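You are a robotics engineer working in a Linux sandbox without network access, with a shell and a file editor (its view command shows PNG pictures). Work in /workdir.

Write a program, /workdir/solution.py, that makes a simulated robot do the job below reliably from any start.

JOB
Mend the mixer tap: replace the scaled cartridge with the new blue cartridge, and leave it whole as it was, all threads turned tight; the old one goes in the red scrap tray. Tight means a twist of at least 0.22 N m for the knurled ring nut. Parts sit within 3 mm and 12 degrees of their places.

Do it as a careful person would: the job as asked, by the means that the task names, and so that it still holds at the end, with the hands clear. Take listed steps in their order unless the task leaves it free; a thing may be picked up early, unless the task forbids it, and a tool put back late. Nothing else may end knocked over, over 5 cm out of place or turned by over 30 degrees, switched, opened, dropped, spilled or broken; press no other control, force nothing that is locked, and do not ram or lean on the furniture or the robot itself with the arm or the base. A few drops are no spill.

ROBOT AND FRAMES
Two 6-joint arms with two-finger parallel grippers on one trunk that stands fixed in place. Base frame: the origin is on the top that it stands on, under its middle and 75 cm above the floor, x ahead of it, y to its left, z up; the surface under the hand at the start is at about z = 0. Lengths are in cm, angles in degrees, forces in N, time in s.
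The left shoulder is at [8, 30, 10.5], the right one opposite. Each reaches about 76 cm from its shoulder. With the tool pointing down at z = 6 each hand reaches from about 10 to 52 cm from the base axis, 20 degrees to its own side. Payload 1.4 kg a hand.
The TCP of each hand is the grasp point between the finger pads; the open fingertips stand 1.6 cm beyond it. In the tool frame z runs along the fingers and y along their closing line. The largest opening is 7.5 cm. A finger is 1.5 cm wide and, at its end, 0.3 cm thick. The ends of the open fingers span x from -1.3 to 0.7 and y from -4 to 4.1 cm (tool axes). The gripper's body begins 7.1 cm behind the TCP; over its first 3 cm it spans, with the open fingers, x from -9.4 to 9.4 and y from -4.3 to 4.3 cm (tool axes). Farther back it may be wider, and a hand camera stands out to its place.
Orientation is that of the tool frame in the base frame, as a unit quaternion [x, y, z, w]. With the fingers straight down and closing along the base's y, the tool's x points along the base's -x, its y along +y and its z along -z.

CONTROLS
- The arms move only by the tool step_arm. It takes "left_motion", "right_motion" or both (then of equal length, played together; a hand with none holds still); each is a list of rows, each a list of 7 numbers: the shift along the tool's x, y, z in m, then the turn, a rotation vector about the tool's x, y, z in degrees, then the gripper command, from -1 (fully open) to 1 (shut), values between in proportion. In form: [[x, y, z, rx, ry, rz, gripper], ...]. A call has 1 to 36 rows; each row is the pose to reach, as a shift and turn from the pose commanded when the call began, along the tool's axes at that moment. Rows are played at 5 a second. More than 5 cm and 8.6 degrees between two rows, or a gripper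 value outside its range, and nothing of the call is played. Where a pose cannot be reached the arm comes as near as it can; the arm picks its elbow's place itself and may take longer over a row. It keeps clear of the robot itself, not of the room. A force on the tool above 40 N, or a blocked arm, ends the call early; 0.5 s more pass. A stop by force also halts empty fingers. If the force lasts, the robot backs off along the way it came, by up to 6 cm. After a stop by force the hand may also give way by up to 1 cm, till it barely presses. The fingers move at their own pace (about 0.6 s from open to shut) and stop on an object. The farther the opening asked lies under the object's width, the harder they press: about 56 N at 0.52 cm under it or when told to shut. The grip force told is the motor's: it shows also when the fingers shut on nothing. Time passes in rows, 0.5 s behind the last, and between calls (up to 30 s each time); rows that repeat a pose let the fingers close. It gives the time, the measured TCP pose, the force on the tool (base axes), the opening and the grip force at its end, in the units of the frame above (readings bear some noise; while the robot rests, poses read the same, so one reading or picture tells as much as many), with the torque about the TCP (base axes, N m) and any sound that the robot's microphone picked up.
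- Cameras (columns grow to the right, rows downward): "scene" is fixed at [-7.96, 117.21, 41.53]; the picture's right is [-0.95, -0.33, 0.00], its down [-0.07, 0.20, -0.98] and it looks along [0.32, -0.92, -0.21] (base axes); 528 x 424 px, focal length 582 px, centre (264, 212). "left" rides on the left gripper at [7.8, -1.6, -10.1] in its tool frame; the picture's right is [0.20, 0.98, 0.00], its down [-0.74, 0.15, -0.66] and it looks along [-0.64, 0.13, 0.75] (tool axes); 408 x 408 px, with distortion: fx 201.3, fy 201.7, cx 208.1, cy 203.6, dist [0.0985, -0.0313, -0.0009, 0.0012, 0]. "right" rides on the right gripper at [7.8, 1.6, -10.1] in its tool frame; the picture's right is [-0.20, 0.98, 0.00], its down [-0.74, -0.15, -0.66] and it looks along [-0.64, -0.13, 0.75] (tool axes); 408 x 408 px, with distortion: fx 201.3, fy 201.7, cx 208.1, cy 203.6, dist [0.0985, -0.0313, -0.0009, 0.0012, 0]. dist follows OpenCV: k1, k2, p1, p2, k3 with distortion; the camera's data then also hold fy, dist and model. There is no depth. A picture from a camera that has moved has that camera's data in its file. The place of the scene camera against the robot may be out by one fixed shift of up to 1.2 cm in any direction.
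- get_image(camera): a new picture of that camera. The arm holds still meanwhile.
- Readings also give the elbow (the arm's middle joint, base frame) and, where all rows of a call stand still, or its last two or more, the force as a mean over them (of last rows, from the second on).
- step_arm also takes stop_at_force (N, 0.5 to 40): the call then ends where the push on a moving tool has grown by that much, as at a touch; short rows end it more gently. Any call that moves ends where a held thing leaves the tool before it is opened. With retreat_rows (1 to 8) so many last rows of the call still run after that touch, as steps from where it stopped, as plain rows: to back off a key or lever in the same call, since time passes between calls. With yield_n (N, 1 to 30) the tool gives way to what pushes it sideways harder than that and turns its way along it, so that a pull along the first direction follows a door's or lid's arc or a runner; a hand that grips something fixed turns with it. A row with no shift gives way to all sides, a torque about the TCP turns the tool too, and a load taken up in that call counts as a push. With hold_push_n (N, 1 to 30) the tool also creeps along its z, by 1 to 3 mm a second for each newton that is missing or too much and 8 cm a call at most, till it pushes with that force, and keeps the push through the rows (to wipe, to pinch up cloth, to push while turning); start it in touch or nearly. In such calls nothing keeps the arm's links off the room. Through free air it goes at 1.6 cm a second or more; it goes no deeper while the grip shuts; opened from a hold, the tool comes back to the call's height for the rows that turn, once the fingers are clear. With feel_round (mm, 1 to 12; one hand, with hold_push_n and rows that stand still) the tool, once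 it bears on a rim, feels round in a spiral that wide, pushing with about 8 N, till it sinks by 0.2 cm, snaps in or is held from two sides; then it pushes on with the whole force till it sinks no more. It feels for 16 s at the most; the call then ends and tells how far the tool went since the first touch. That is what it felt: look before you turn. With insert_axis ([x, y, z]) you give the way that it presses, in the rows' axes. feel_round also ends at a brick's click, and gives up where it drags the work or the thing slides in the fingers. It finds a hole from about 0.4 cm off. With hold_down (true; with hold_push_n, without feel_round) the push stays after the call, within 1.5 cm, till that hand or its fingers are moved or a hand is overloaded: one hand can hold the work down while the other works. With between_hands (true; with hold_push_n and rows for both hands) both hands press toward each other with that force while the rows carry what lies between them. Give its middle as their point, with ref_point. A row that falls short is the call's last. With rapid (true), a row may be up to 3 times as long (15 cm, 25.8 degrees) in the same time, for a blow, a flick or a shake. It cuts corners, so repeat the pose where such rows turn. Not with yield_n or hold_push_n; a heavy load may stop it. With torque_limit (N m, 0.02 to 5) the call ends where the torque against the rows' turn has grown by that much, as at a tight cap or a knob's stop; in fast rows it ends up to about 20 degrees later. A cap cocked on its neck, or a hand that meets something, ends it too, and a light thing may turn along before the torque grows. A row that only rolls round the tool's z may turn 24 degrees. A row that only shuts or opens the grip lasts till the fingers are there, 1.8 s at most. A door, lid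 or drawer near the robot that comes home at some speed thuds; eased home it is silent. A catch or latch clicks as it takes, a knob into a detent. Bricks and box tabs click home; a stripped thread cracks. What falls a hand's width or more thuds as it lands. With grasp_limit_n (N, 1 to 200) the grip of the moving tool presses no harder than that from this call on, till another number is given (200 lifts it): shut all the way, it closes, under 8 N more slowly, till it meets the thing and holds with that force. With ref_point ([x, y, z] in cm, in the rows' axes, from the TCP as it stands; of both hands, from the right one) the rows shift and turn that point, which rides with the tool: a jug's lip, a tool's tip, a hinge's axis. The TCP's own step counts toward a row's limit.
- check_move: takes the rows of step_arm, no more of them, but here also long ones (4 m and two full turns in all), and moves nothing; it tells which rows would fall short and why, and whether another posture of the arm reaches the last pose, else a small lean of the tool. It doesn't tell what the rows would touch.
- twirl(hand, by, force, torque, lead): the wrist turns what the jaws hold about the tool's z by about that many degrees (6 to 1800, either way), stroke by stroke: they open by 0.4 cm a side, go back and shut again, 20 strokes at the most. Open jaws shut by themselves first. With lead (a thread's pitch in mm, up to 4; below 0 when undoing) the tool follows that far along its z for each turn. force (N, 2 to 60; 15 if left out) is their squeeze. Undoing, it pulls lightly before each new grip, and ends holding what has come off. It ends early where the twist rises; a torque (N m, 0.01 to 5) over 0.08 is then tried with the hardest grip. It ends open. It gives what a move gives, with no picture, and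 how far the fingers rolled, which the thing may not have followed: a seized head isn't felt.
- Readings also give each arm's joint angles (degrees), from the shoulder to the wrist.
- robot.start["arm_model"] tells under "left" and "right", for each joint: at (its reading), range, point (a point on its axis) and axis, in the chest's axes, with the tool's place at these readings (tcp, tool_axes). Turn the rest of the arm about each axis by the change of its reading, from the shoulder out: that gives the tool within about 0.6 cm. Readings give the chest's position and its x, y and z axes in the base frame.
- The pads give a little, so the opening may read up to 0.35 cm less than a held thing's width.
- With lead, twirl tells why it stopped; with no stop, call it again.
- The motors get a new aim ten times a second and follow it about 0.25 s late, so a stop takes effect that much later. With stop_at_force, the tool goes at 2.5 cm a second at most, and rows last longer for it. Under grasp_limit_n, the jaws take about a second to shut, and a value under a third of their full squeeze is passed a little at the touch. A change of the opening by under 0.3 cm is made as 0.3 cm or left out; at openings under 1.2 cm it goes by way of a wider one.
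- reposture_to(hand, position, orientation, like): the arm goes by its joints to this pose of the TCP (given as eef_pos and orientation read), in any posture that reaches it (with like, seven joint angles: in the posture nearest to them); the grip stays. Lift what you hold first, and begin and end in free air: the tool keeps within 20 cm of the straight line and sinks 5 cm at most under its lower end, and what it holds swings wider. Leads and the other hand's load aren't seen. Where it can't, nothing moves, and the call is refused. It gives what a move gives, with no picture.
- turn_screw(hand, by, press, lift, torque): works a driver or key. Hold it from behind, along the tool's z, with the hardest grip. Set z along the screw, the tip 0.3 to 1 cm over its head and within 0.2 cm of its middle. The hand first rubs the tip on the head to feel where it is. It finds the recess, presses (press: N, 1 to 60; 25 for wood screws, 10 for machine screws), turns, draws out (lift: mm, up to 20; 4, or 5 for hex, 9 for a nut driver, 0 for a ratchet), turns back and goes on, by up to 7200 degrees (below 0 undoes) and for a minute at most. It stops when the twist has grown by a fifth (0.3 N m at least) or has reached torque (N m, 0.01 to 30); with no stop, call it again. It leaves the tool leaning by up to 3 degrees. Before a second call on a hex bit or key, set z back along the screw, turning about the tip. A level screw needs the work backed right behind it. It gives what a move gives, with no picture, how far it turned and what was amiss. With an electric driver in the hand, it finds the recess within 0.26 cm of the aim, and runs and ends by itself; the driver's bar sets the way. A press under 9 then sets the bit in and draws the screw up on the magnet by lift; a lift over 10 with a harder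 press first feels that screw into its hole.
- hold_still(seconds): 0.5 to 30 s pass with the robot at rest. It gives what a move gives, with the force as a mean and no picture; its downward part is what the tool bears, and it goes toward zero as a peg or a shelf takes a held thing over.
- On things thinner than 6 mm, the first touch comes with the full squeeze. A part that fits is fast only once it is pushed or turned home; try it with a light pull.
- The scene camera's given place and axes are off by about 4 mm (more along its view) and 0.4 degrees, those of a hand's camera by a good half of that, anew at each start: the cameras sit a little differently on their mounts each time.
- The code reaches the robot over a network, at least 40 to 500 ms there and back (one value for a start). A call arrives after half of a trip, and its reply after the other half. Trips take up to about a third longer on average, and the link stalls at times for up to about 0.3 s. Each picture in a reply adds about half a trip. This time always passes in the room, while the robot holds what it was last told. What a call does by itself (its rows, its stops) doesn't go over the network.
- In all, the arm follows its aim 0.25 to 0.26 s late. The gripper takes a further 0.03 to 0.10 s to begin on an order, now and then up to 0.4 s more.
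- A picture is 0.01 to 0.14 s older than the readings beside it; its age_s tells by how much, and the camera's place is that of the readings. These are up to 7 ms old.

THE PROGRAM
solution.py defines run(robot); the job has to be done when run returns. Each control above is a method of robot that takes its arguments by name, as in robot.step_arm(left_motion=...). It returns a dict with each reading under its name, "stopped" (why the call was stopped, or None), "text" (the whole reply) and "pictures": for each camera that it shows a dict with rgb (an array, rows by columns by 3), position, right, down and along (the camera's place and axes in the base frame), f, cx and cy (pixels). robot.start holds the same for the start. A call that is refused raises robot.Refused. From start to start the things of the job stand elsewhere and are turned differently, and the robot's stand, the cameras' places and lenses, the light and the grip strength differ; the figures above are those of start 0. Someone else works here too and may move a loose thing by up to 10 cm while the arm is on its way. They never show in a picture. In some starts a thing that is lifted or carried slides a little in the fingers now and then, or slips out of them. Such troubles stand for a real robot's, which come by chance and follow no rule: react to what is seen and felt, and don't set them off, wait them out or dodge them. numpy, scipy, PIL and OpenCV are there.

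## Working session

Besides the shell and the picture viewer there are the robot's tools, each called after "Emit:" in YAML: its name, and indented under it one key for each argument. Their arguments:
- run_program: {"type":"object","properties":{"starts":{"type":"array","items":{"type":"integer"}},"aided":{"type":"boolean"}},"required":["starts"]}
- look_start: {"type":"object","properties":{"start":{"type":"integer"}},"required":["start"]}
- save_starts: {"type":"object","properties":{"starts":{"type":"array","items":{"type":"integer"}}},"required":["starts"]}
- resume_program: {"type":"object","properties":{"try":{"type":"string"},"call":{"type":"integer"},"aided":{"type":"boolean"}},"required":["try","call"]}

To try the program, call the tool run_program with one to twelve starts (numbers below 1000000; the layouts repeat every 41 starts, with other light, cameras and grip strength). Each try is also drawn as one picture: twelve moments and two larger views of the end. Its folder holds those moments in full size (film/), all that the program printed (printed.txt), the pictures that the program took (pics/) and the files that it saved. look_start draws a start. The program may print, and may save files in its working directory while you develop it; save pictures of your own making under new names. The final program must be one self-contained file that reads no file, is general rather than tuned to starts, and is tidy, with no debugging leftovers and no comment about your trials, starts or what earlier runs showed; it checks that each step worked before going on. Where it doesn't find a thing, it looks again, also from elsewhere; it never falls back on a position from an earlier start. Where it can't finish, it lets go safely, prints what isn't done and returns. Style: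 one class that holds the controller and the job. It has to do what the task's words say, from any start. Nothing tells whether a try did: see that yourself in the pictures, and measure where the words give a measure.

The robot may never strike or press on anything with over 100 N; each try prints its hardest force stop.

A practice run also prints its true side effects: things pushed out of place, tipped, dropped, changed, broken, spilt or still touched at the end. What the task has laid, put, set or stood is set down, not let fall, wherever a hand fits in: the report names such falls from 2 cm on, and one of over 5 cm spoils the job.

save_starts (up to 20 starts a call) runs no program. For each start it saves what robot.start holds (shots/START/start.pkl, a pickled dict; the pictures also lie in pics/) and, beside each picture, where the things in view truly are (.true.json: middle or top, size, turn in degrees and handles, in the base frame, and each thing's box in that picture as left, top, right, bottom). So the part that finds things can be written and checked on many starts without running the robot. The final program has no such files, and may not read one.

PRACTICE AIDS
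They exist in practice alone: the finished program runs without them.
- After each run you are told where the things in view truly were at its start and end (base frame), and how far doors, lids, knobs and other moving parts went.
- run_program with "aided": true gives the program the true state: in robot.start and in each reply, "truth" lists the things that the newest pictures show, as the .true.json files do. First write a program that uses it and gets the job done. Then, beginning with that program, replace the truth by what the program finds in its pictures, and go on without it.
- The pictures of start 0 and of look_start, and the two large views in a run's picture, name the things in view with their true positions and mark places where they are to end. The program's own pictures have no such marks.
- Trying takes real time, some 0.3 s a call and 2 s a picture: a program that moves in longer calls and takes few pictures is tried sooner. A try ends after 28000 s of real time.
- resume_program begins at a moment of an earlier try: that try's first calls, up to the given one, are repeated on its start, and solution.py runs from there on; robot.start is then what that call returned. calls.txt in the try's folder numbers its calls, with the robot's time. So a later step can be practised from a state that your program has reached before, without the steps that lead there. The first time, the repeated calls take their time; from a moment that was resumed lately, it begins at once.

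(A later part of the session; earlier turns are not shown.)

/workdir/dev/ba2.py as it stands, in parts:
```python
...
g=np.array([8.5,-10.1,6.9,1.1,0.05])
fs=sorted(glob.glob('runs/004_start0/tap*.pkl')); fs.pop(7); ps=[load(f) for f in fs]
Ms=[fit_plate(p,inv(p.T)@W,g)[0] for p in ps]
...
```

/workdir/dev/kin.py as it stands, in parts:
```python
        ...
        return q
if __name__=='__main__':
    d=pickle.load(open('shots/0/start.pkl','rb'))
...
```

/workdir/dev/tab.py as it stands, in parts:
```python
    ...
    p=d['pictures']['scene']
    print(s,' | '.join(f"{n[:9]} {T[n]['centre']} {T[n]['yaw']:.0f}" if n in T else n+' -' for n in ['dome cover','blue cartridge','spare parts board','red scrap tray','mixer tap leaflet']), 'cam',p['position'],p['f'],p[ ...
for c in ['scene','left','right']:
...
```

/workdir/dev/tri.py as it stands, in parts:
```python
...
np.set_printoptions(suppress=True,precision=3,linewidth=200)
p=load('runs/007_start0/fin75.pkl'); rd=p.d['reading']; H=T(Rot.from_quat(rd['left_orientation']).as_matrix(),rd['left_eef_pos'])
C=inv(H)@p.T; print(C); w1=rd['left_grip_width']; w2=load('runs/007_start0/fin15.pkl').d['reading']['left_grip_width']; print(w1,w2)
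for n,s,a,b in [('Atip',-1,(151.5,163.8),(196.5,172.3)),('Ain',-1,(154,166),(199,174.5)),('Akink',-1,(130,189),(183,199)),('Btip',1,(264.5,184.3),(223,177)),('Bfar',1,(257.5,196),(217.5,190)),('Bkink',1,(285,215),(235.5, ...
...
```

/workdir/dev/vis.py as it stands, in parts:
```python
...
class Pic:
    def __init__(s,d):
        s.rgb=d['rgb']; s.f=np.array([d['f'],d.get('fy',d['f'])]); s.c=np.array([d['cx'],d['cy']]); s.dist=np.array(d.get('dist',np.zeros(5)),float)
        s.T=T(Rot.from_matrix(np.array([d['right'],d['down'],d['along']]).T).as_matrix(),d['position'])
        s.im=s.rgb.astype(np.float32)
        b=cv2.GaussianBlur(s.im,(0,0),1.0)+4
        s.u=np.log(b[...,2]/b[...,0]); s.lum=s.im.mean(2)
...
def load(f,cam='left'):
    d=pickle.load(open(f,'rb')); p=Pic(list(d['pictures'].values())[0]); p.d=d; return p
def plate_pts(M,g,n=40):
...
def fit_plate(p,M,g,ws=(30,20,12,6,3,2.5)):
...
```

View /workdir/dev/a.png

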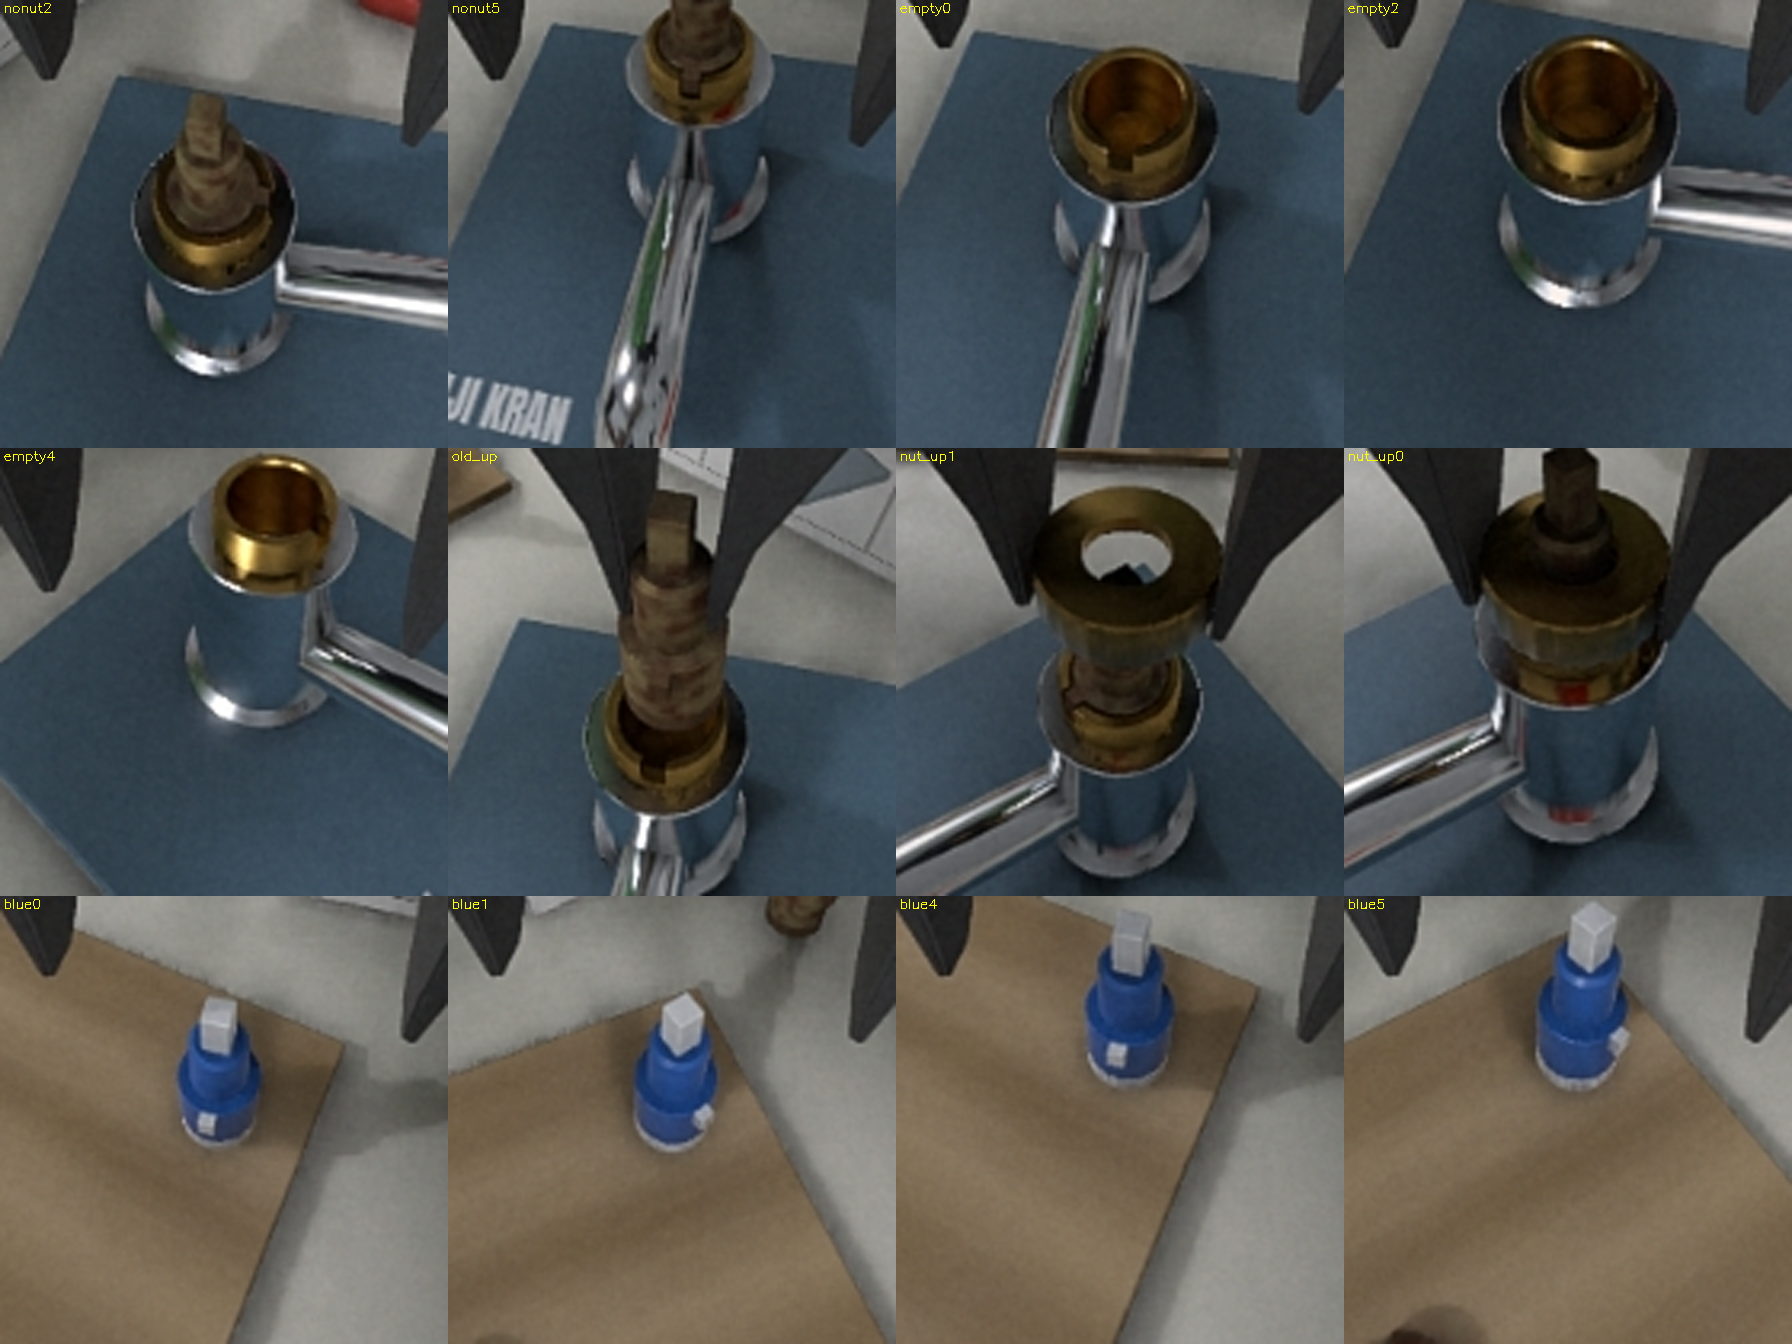

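```bash
cd /workdir; mkdir -p src; cat > src/geo.py <<'E'
import cv2
import numpy as np
from types import SimpleNamespace
from scipy.optimize import least_squares
from scipy.spatial.transform import Rotation

DOWN = np.diag([-1.0, 1.0, -1.0])


def turn(vector):
    """Rotation matrix of a rotation vector in degrees."""
    return cv2.Rodrigues(np.radians(np.asarray(vector, float)))[0]


def angles(matrix):
    """Rotation vector, in degrees, of a rotation matrix or a frame."""
    return Rotation.from_matrix(matrix[:3, :3]).as_rotvec(degrees=True)


def frame(place=(0, 0, 0), axes=np.eye(3)):
    result = np.eye(4)
    result[:3, :3], result[:3, 3] = axes, place
    return result


def upright(place, yaw=0.0):
    return frame(place, turn([0, 0, yaw]))


def nudge(step):
    """Frame of a small step: a shift and a rotation vector."""
    return frame(step[:3], turn(step[3:]))


def step_of(move):
    return np.r_[move[:3, 3], angles(move)]


def inv(pose):
    return frame(-pose[:3, :3].T @ pose[:3, 3], pose[:3, :3].T)


def carry(pose, points):
    return np.asarray(points, float) @ pose[:3, :3].T + pose[:3, 3]


def yaw_of(pose):
    return np.degrees(np.arctan2(pose[1, 0] - pose[0, 1], pose[0, 0] + pose[1, 1]))


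def wrap(angle):
    return (angle + 180.0) % 360.0 - 180.0


def project(pic, points):
    """Pixels of points that are given in the base frame."""
    local = carry(inv(pic.pose), points)
    depth = np.maximum(local[..., 2], 0.5)
    x, y = local[..., 0] / depth, local[..., 1] / depth
    square = np.minimum(x * x + y * y, 2.2)
    k1, k2, p1, p2, k3 = pic.dist
    gain = 1 + square * (k1 + square * (k2 + square * k3))
    return np.stack([x * gain + 2 * p1 * x * y + p2 * (square + 2 * x * x),
                     y * gain + 2 * p2 * x * y + p1 * (square + 2 * y * y)], -1) * pic.focal + pic.centre


def sample(image, pixels):
    pixels = pixels.astype(np.float32)
    grid = pixels if pixels.ndim == 3 else pixels[:, None]
    values = cv2.remap(image, grid, None, cv2.INTER_LINEAR, borderMode=cv2.BORDER_REPLICATE)
    return values if pixels.ndim == 3 else values[:, 0]


def outline(shape, eye):
    """Points on a shape's edges as seen from eye, with their tangents and outward directions."""
    found = []
    bearing, distance = np.arctan2(eye[1], eye[0]), np.hypot(eye[0], eye[1])
    up = np.array([0.0, 0.0, 1.0])
    for k, (radius, height, fillet) in enumerate(shape.get('rings', ())):
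        theta = np.linspace(0, 2 * np.pi, int(16 + 18 * radius), endpoint=False)
        radial = np.c_[np.cos(theta), np.sin(theta), 0 * theta]
        points, keep = radial * (radius - fillet) + up * (height - fillet), np.ones(len(theta), bool)
        if fillet:
            across, above = ((eye - points) * radial).sum(1), eye[2] - points[:, 2]
            slope = np.arctan2(above, across) - np.arccos(fillet / np.hypot(above, across))
            points = points + fillet * (radial * np.cos(slope)[:, None] + up * np.sin(slope)[:, None])
            keep = slope > 0
        found.append((points[keep], np.cross(up, radial)[keep], radial[keep], np.full(keep.sum(), k)))
    for k, (radius, low, high) in enumerate(shape.get('walls', ())):
        heights = np.arange(low + 0.15, high - 0.1, 0.2)[:, None]
        for side in (-1, 1) if distance > radius else ():
            theta = bearing + side * np.arccos(radius / distance)
            radial = np.array([np.cos(theta), np.sin(theta), 0]) + 0 * heights
            found.append((radial * radius + up * heights, up + 0 * heights, radial, np.full(len(heights), 100 + k)))
    lines = list(shape.get('lines', ()))
    for x0, x1, y0, y1, low, high in shape.get('slabs', ()):
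        corners = np.array([[x0, y0], [x1, y0], [x1, y1], [x0, y1]])
        for a, b in zip(corners, np.roll(corners, -1, 0)):
            facing = (eye[:2] - a) @ [b[1] - a[1], a[0] - b[0]] > 0
            lines.append(((*a, low if facing else high), (*b, low if facing else high)))
    for k, (a, b) in enumerate(np.array(lines, float)):
        length = np.linalg.norm(b - a)
        share = np.linspace(0, 1, int(min(length / 0.2, 8 + 2 * length)) + 3)[1:-1, None]
        along = (b - a) / length + 0 * share
        found.append((a + share * (b - a), along, np.cross(along, up), np.full(len(share), 200 + k)))
    return [np.concatenate(column) for column in zip(*found)]


def inside(shape, points, margin):
    """Which points lie in the shape's solids, grown by margin."""
    x, y, z = np.moveaxis(points, -1, 0)
    radius, hit = np.hypot(x, y), np.zeros(x.shape, bool)
    for inner, outer, low, high in shape.get('tubes', ()):
        hit |= (radius > inner - margin * (inner > 0)) & (radius < outer + margin) & (z > low - margin) & (z < high + margin)
    for x0, x1, y0, y1, low, high in shape.get('boxes', ()):
        hit |= (x > x0 - margin) & (x < x1 + margin) & (y > y0 - margin) & (y < y1 + margin) & (z > low - margin) & (z < high + margin)
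    return hit


def behind_gripper(pic, rays):
    """Which rays (points in the base frame) run through a finger or the gripper's body."""
    x, y, z = np.moveaxis(carry(inv(pic.tool), rays), -1, 0)
    back, out = 1.65 - z, np.abs(y) - pic.opening / 2
    finger = ((back > -0.12) & (out > -0.12) & (out < 0.45 + 0.2 * back + 0.25 * np.maximum(back - 2.5, 0))
              & (x < 0.55) & (x > -0.85 - 0.7 * back))
    return (finger & (back < 9) | (z < -5.5) & (x < 1.0) & (np.abs(y) < 7.5)).any(-1)


def visible(pic, points, own, others=()):
    """Which points are in the picture and hidden by none of the (shape, pose) pairs."""
    toward = pic.pose[:3, 3] - points
    toward /= np.linalg.norm(toward, axis=1)[:, None]
    reach = np.r_[np.arange(0.1, 3, 0.1), np.arange(3, 20, 0.3)]
    rays = points[:, None] + reach[:, None] * toward[:, None]
    pixels = project(pic, points)
    clear = (pixels > 4).all(1) & (pixels < np.array(pic.tone.shape[1::-1]) - 5).all(1) & ~behind_gripper(pic, rays)
    for group, margin in ((own, -0.03), (others, 0.15)):
        for shape, pose in group:
            clear &= ~inside(shape, carry(inv(pose), rays), margin).any(1)
    return clear


def edge_profiles(pic, pixels, normal, reach):
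    """Strength of the colour step along each normal, in half pixels out to reach."""
    offsets = np.arange(-2 * reach - 1, 2 * reach + 2) / 2
    across = pixels[:, None] + offsets[:, None] * normal[:, None]
    along = (normal @ [[0, 1], [-1, 0]])[:, None]
    colour = sum(sample(pic.tone, across + k * along) for k in (-1.2, 0, 1.2)) / 3
    return offsets[1:-1], np.linalg.norm(colour[:, 2:] - colour[:, :-2], axis=2), across[:, 1:-1]
E
cat > dev/shapes0.py <<'E'
def cart():
    s=0.45;z0,z1=5.4,6.85
    sq=[(-s,-s),(s,-s),(s,s),(-s,s)]
    return dict(rings=[[1.25,0,0],[1.25,0.5,0],[1.25,3.1,0],[0.8,3.1,0],[0.8,5.4,0]],walls=[[1.25,0,3.1],[0.8,3.1,5.4]],
      lines=[[(*sq[i],z1),(*sq[(i+1)%4],z1)] for i in range(4)]+[[(*sq[i],z0),(*sq[(i+1)%4],z0)] for i in range(4)]+[[(*sq[i],z0),(*sq[i],z1)] for i in range(4)],
      tubes=[(0,1.25,0,3.1),(0,0.8,0,5.4)],boxes=[(-s,s,-s,s,5,z1),(-.2,.2,-1.55,0,2.3,3.0)])
SH=dict(
 tap=dict(slabs=[[-8.5,8.5,-10.1,6.9,0.05,1.15]],rings=[[2.75,1.2,0],[2.3,8.5,0],[1.6,9.7,0],[1.3,9.7,0],[1.6,8.5,0]],walls=[[1.6,8.5,9.7]],
      tubes=[(0,2.25,0,8.5),(1.3,1.6,8.4,9.7)],boxes=[(-1.2,1.2,-10.7,-2.3,3,7.2)]),
 cartridge=cart(),
 nut=dict(rings=[[1.97,0,0],[1.97,1.37,0],[0.95,1.37,0],[0.95,1.0,0]],walls=[[1.97,0,1.37]],tubes=[(1.65,1.97,0,1.37),(0.95,1.97,1.0,1.37)]),
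 dome=dict(rings=[[2.3,0,0],[2.3,2.25,0.7],[0.97,2.25,0],[0.97,1.9,0]],walls=[[2.3,0,1.5]],tubes=[(2.05,2.3,0,1.5),(0.97,2.1,1.5,2.0),(0.97,1.7,1.9,2.25)]),
 collar=dict(rings=[[1.32,0,0],[1.32,0.9,0],[0.95,0.9,0],[0.95,0,0]],walls=[[1.32,0,0.9]],tubes=[(0.95,1.32,0,0.9)]),
 lever=dict(rings=[[1.9,0,0],[1.6,2.42,0]],walls=[[1.9,0,1.6]],lines=[[(-1,-1.7,2.2),(-1,-7.1,2.2)],[(-.7,-7.5,2.2),(.7,-7.5,2.2)],[(1,-7.1,2.2),(1,-1.7,2.2)]],
      tubes=[(0,1.9,0,1.6),(0,1.6,0,2.42)],boxes=[(-1,1,-7.5,0,1.7,2.2)]))
SEAT=dict(tap=0,cartridge=6.7,nut=8.77,dome=8.52,collar=10.78,lever=12.0)
E
cat > dev/ba3.py <<'E'
import sys,glob,pickle,copy; sys.path[:0]=['dev','src']
from geo import *
from shapes0 import *
import vis
np.set_printoptions(suppress=True,precision=2,linewidth=200)
def mkpic(f,hand='left'):
    d=pickle.load(open(f,'rb')); c=d['pictures'][hand]; rd=d['reading']
    p=SimpleNamespace(rgb=c['rgb'],focal=np.array([c['f'],c['fy']]),centre=np.array([c['cx'],c['cy']]),dist=np.array(c['dist']),opening=rd[hand+'_grip_width'],name=f.split('/')[-1][:-4],rd=rd)
    p.pose=frame(c['position'],Rotation.from_matrix(np.array([c['right'],c['down'],c['along']]).T).as_matrix())
    p.tool=frame(rd[hand+'_eef_pos'],Rotation.from_quat(rd[hand+'_orientation']).as_matrix())
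    p.tone=np.sqrt(c['rgb'].astype(np.float32)+8)
    return p
def model(pic,pose,parts,others=()):
    own=[(SH[n],pose@frame([0,0,z])) for n,z in parts]; out=[]
    for k,(sh,P) in enumerate(own):
        pt,tn,nr,idx=outline(sh,carry(inv(P),pic.pose[:3,3]))
        v=visible(pic,carry(P,pt),own,others)
        out.append((pt[v]+[0,0,parts[k][1]],tn[v],nr[v],idx[v]+1000*k))
    return [np.concatenate(c) for c in zip(*out)]
def measure(pic,pose,pt,tn,w):
    px=project(pic,carry(pose,pt)); t=project(pic,carry(pose,pt+0.01*tn))-px; t/=np.linalg.norm(t,axis=1)[:,None]+1e-9; n=t@[[0,1],[-1,0]]
    s,g,_=edge_profiles(pic,px,n,int(np.ceil(w))+1)
    a,b,c=g[:,:-2],g[:,1:-1],g[:,2:]; s=s[1:-1]
    off=s+0.25*(a-c)/np.minimum(a-2*b+c,-1e-4)
    sc=np.where((b>=a)&(b>c),b*b/(b*b+0.5**2)*np.sqrt(b)*np.exp(-0.5*(s/(0.6*w))**2),0)
    k=sc.argmax(1); i=np.arange(len(k)); b=b[i,k]
    wt=np.where(sc[i,k]>0,b*b/(b*b+0.6**2),0)
    return px+np.clip(off[i,k],-w-1,w+1)[:,None]*n,n,wt
def jac(pic,pose,pt,n,piv):
    f=lambda x:(project(pic,carry(pose@frame(piv)@nudge(x),pt-piv))*n).sum(1)
    b=f(np.zeros(6)); return np.array([(f(e*0.01)-b)/0.01 for e in np.eye(6)]).T
def fit(pic,pose,parts,ws,sig,piv,others=()):
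    piv=np.array(piv,float); P0=pose; x=np.zeros(6); sig=np.array(sig,float)
    for w in ws:
        pt,tn,nr,idx=model(pic,pose,parts,others); q,n,wt=measure(pic,pose,pt,tn,w); J=jac(pic,pose,pt,n,piv); sg=max(0.3,w/5)
        e0=((q-project(pic,carry(pose,pt)))*n).sum(1); dx=np.zeros(6)
        for it in range(6):
            e=e0-J@dx; W=wt/(1+(e/sg/1.5)**2)**2/sg**2/6
            A=(J.T*W)@J; dx=np.linalg.solve(A+np.diag(sig**-2),(J.T*W)@e0-x/sig**2)
        x+=dx; pose=P0@frame(piv)@nudge(x)@frame(-piv)
    return pose,SimpleNamespace(pt=pt,tn=tn,nr=nr,idx=idx,q=q,n=n,wt=wt,J=J,e=e0-J@dx,W=W,A=A)
def draw(pic,pose,o,c=None,h=60,sc=4,gam=0.7):
    px=project(pic,carry(pose,o.pt)); im=(255*(pic.rgb/255.)**gam).astype(np.uint8)
    c=np.clip(np.round(project(pic,carry(pose,[c]))[0]).astype(int),h,408-h)
    im=cv2.resize(im[c[1]-h:c[1]+h,c[0]-h:c[0]+h],None,fx=sc,fy=sc,interpolation=cv2.INTER_CUBIC)
    for u,w,e in zip(px,o.wt,o.e): cv2.circle(im,tuple((((u-c+h+.5)*sc-.5)).round().astype(int)),1,(0,255,0) if w>0.3 and abs(e)<0.7 else (255,0,255),-1)
    im=np.ascontiguousarray(im[::-1,::-1]); cv2.putText(im,pic.name,(3,12),0,0.45,(255,255,0),1); return im
def sheet(ims,cols,out='dev/a.png'):
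    ims=ims+[ims[0]*0]*(-len(ims)%cols); cv2.imwrite(out,np.vstack([np.hstack(ims[i:i+cols]) for i in range(0,len(ims),cols)])[...,::-1])
ALL=['tap','cartridge','nut','dome','collar','lever']
def dataset():
    D=[]
    for pat,k in [('004_start0/tap*',6),('005_start0/nolev*',5),('005_start0/c[01]',5),('005_start0/nocol*',4),('005_start0/d[01]',4),('005_start0/nodom*',3),('008_start0/nonut*',2),('008_start0/o[01]',2),('008_start0/empty*',1)]:
        for f in sorted(glob.glob('runs/'+pat+'.pkl')):
            if 'tap07' in f: continue
            p=mkpic(f); v=vis.load(f)
            M=vis.fit_plate(v,inv(v.T)@frame([32.9,14.8,0],turn([0,-2.3,0])@turn([-1,0,0])@turn([0,0,-66])),np.array([8.5,-10.05,6.9,1.1,0.05]),(20,12,6,3))[0]
            D.append([p,p.pose@M,[(n,SEAT[n]) for n in ALL[:k]]])
    return D
if __name__=='__main__':
    D=dataset()
    for d in D: d[1],o=fit(d[0],d[1],d[2],(5,4,3,2,1.5),[.5,.5,.5,2,2,2],[0,0,5]); d.append(o)
    pickle.dump(D,open('dev/D.pkl','wb'))
    sheet([draw(d[0],d[1],d[3],[0,0,7.5 if d[0].name[0]!='t' else 10],h=55) for d in D if d[0].name in('tap02','tap06','nolev2','d0','nodom2','nonut2','empty0','empty4')],4)
E
time python3 dev/ba3.py
```

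```text
real	0m7.325s
user	0m6.084s
sys	0m0.631s
```

View /workdir/dev/a.png

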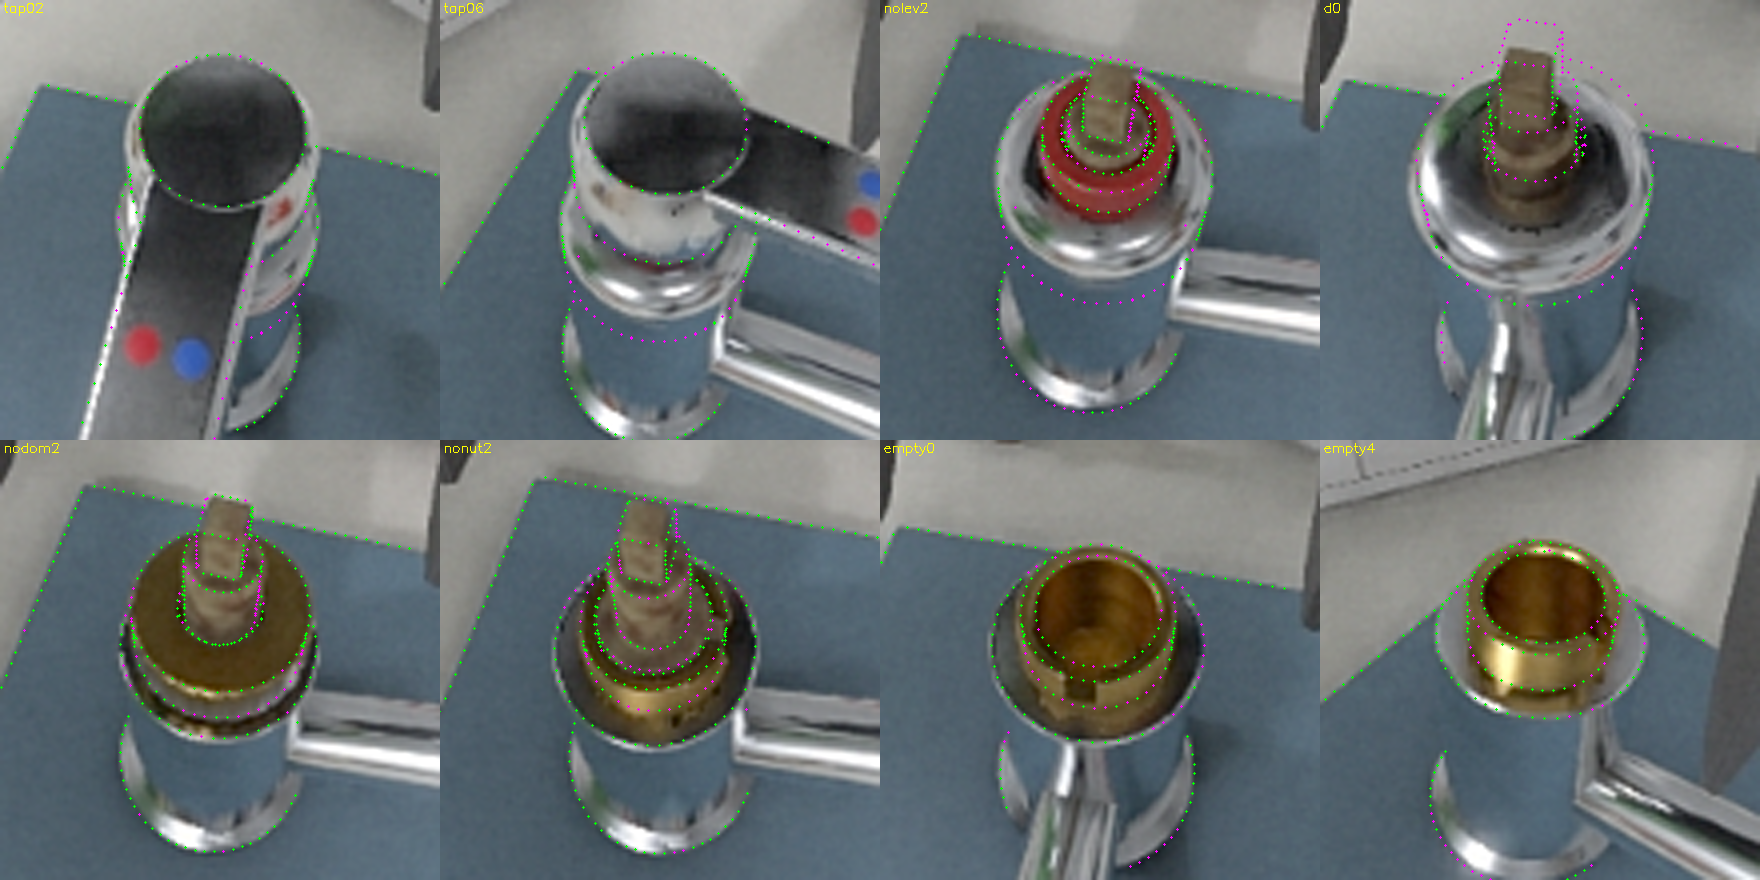

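```bash
cd /workdir && ls && ls dev src runs && cat src/geo.py
```

```text
dev
pics
runs
shots
solution.py
src
start0
dev:
D.pkl
a.png
ba1.py
ba2.py
ba3.py
e1.py
e2.py
e3.py
e4.py
ex0.py
kin.py
lib0.py
lib1.py
m_left_0.png
m_left_12.png
m_right_0.png
m_right_12.png
m_scene_0.png
m_scene_12.png
mk.sh
mont.py
shapes0.py
tab.py
tri.py
vis.py
zoom.py

runs:
002_start1
003_start0
004_start0
005_start0
006_start0
007_start0
008_start0

src:
geo.py
import cv2
import numpy as np
from types import SimpleNamespace
from scipy.optimize import least_squares
from scipy.spatial.transform import Rotation

DOWN = np.diag([-1.0, 1.0, -1.0])


def turn(vector):
    """Rotation matrix of a rotation vector in degrees."""
    return cv2.Rodrigues(np.radians(np.asarray(vector, float)))[0]


def angles(matrix):
    """Rotation vector, in degrees, of a rotation matrix or a frame."""
    return Rotation.from_matrix(matrix[:3, :3]).as_rotvec(degrees=True)


def frame(place=(0, 0, 0), axes=np.eye(3)):
    result = np.eye(4)
    result[:3, :3], result[:3, 3] = axes, place
    return result


def upright(place, yaw=0.0):
    return frame(place, turn([0, 0, yaw]))


def nudge(step):
    """Frame of a small step: a shift and a rotation vector."""
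    return frame(step[:3], turn(step[3:]))


def step_of(move):
    return np.r_[move[:3, 3], angles(move)]


def inv(pose):
    return frame(-pose[:3, :3].T @ pose[:3, 3], pose[:3, :3].T)


def carry(pose, points):
    return np.asarray(points, float) @ pose[:3, :3].T + pose[:3, 3]


def yaw_of(pose):
    return np.degrees(np.arctan2(pose[1, 0] - pose[0, 1], pose[0, 0] + pose[1, 1]))


def wrap(angle):
    return (angle + 180.0) % 360.0 - 180.0


def project(pic, points):
    """Pixels of points that are given in the base frame."""
    local = carry(inv(pic.pose), points)
    depth = np.maximum(local[..., 2], 0.5)
    x, y = local[..., 0] / depth, local[..., 1] / depth
    square = np.minimum(x * x + y * y, 2.2)
    k1, k2, p1, p2, k3 = pic.dist
    gain = 1 + square * (k1 + square * (k2 + square * k3))
    return np.stack([x * gain + 2 * p1 * x * y + p2 * (square + 2 * x * x),
                     y * gain + 2 * p2 * x * y + p1 * (square + 2 * y * y)], -1) * pic.focal + pic.centre


def sample(image, pixels):
    pixels = pixels.astype(np.float32)
    grid = pixels if pixels.ndim == 3 else pixels[:, None]
    values = cv2.remap(image, grid, None, cv2.INTER_LINEAR, borderMode=cv2.BORDER_REPLICATE)
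    return values if pixels.ndim == 3 else values[:, 0]


def outline(shape, eye):
    """Points on a shape's edges as seen from eye, with their tangents and outward directions."""
    found = []
    bearing, distance = np.arctan2(eye[1], eye[0]), np.hypot(eye[0], eye[1])
    up = np.array([0.0, 0.0, 1.0])
    for k, (radius, height, fillet) in enumerate(shape.get('rings', ())):
        theta = np.linspace(0, 2 * np.pi, int(16 + 18 * radius), endpoint=False)
        radial = np.c_[np.cos(theta), np.sin(theta), 0 * theta]
        points, keep = radial * (radius - fillet) + up * (height - fillet), np.ones(len(theta), bool)
        if fillet:
            across, above = ((eye - points) * radial).sum(1), eye[2] - points[:, 2]
            slope = np.arctan2(above, across) - np.arccos(fillet / np.hypot(above, across))
            points = points + fillet * (radial * np.cos(slope)[:, None] + up * np.sin(slope)[:, None])
            keep = slope > 0
        found.append((points[keep], np.cross(up, radial)[keep], radial[keep], np.full(keep.sum(), k)))
    for k, (radius, low, high) in enumerate(shape.get('walls', ())):
        heights = np.arange(low + 0.15, high - 0.1, 0.2)[:, None]
        for side in (-1, 1) if distance > radius else ():
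            theta = bearing + side * np.arccos(radius / distance)
            radial = np.array([np.cos(theta), np.sin(theta), 0]) + 0 * heights
            found.append((radial * radius + up * heights, up + 0 * heights, radial, np.full(len(heights), 100 + k)))
    lines = list(shape.get('lines', ()))
    for x0, x1, y0, y1, low, high in shape.get('slabs', ()):
        corners = np.array([[x0, y0], [x1, y0], [x1, y1], [x0, y1]])
        for a, b in zip(corners, np.roll(corners, -1, 0)):
            facing = (eye[:2] - a) @ [b[1] - a[1], a[0] - b[0]] > 0
            lines.append(((*a, low if facing else high), (*b, low if facing else high)))
    for k, (a, b) in enumerate(np.array(lines, float)):
        length = np.linalg.norm(b - a)
        share = np.linspace(0, 1, int(min(length / 0.2, 8 + 2 * length)) + 3)[1:-1, None]
        along = (b - a) / length + 0 * share
        found.append((a + share * (b - a), along, np.cross(along, up), np.full(len(share), 200 + k)))
    return [np.concatenate(column) for column in zip(*found)]


def inside(shape, points, margin):
    """Which points lie in the shape's solids, grown by margin."""
    x, y, z = np.moveaxis(points, -1, 0)
    radius, hit = np.hypot(x, y), np.zeros(x.shape, bool)
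    for inner, outer, low, high in shape.get('tubes', ()):
        hit |= (radius > inner - margin * (inner > 0)) & (radius < outer + margin) & (z > low - margin) & (z < high + margin)
    for x0, x1, y0, y1, low, high in shape.get('boxes', ()):
        hit |= (x > x0 - margin) & (x < x1 + margin) & (y > y0 - margin) & (y < y1 + margin) & (z > low - margin) & (z < high + margin)
    return hit


def behind_gripper(pic, rays):
    """Which rays (points in the base frame) run through a finger or the gripper's body."""
    x, y, z = np.moveaxis(carry(inv(pic.tool), rays), -1, 0)
    back, out = 1.65 - z, np.abs(y) - pic.opening / 2
    finger = ((back > -0.12) & (out > -0.12) & (out < 0.45 + 0.2 * back + 0.25 * np.maximum(back - 2.5, 0))
              & (x < 0.55) & (x > -0.85 - 0.7 * back))
    return (finger & (back < 9) | (z < -5.5) & (x < 1.0) & (np.abs(y) < 7.5)).any(-1)


def visible(pic, points, own, others=()):
    """Which points are in the picture and hidden by none of the (shape, pose) pairs."""
    toward = pic.pose[:3, 3] - points
    toward /= np.linalg.norm(toward, axis=1)[:, None]
    reach = np.r_[np.arange(0.1, 3, 0.1), np.arange(3, 20, 0.3)]
    rays = points[:, None] + reach[:, None] * toward[:, None]
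    pixels = project(pic, points)
    clear = (pixels > 4).all(1) & (pixels < np.array(pic.tone.shape[1::-1]) - 5).all(1) & ~behind_gripper(pic, rays)
    for group, margin in ((own, -0.03), (others, 0.15)):
        for shape, pose in group:
            clear &= ~inside(shape, carry(inv(pose), rays), margin).any(1)
    return clear


def edge_profiles(pic, pixels, normal, reach):
    """Strength of the colour step along each normal, in half pixels out to reach."""
    offsets = np.arange(-2 * reach - 1, 2 * reach + 2) / 2
    across = pixels[:, None] + offsets[:, None] * normal[:, None]
    along = (normal @ [[0, 1], [-1, 0]])[:, None]
    colour = sum(sample(pic.tone, across + k * along) for k in (-1.2, 0, 1.2)) / 3
    return offsets[1:-1], np.linalg.norm(colour[:, 2:] - colour[:, :-2], axis=2), across[:, 1:-1]
```

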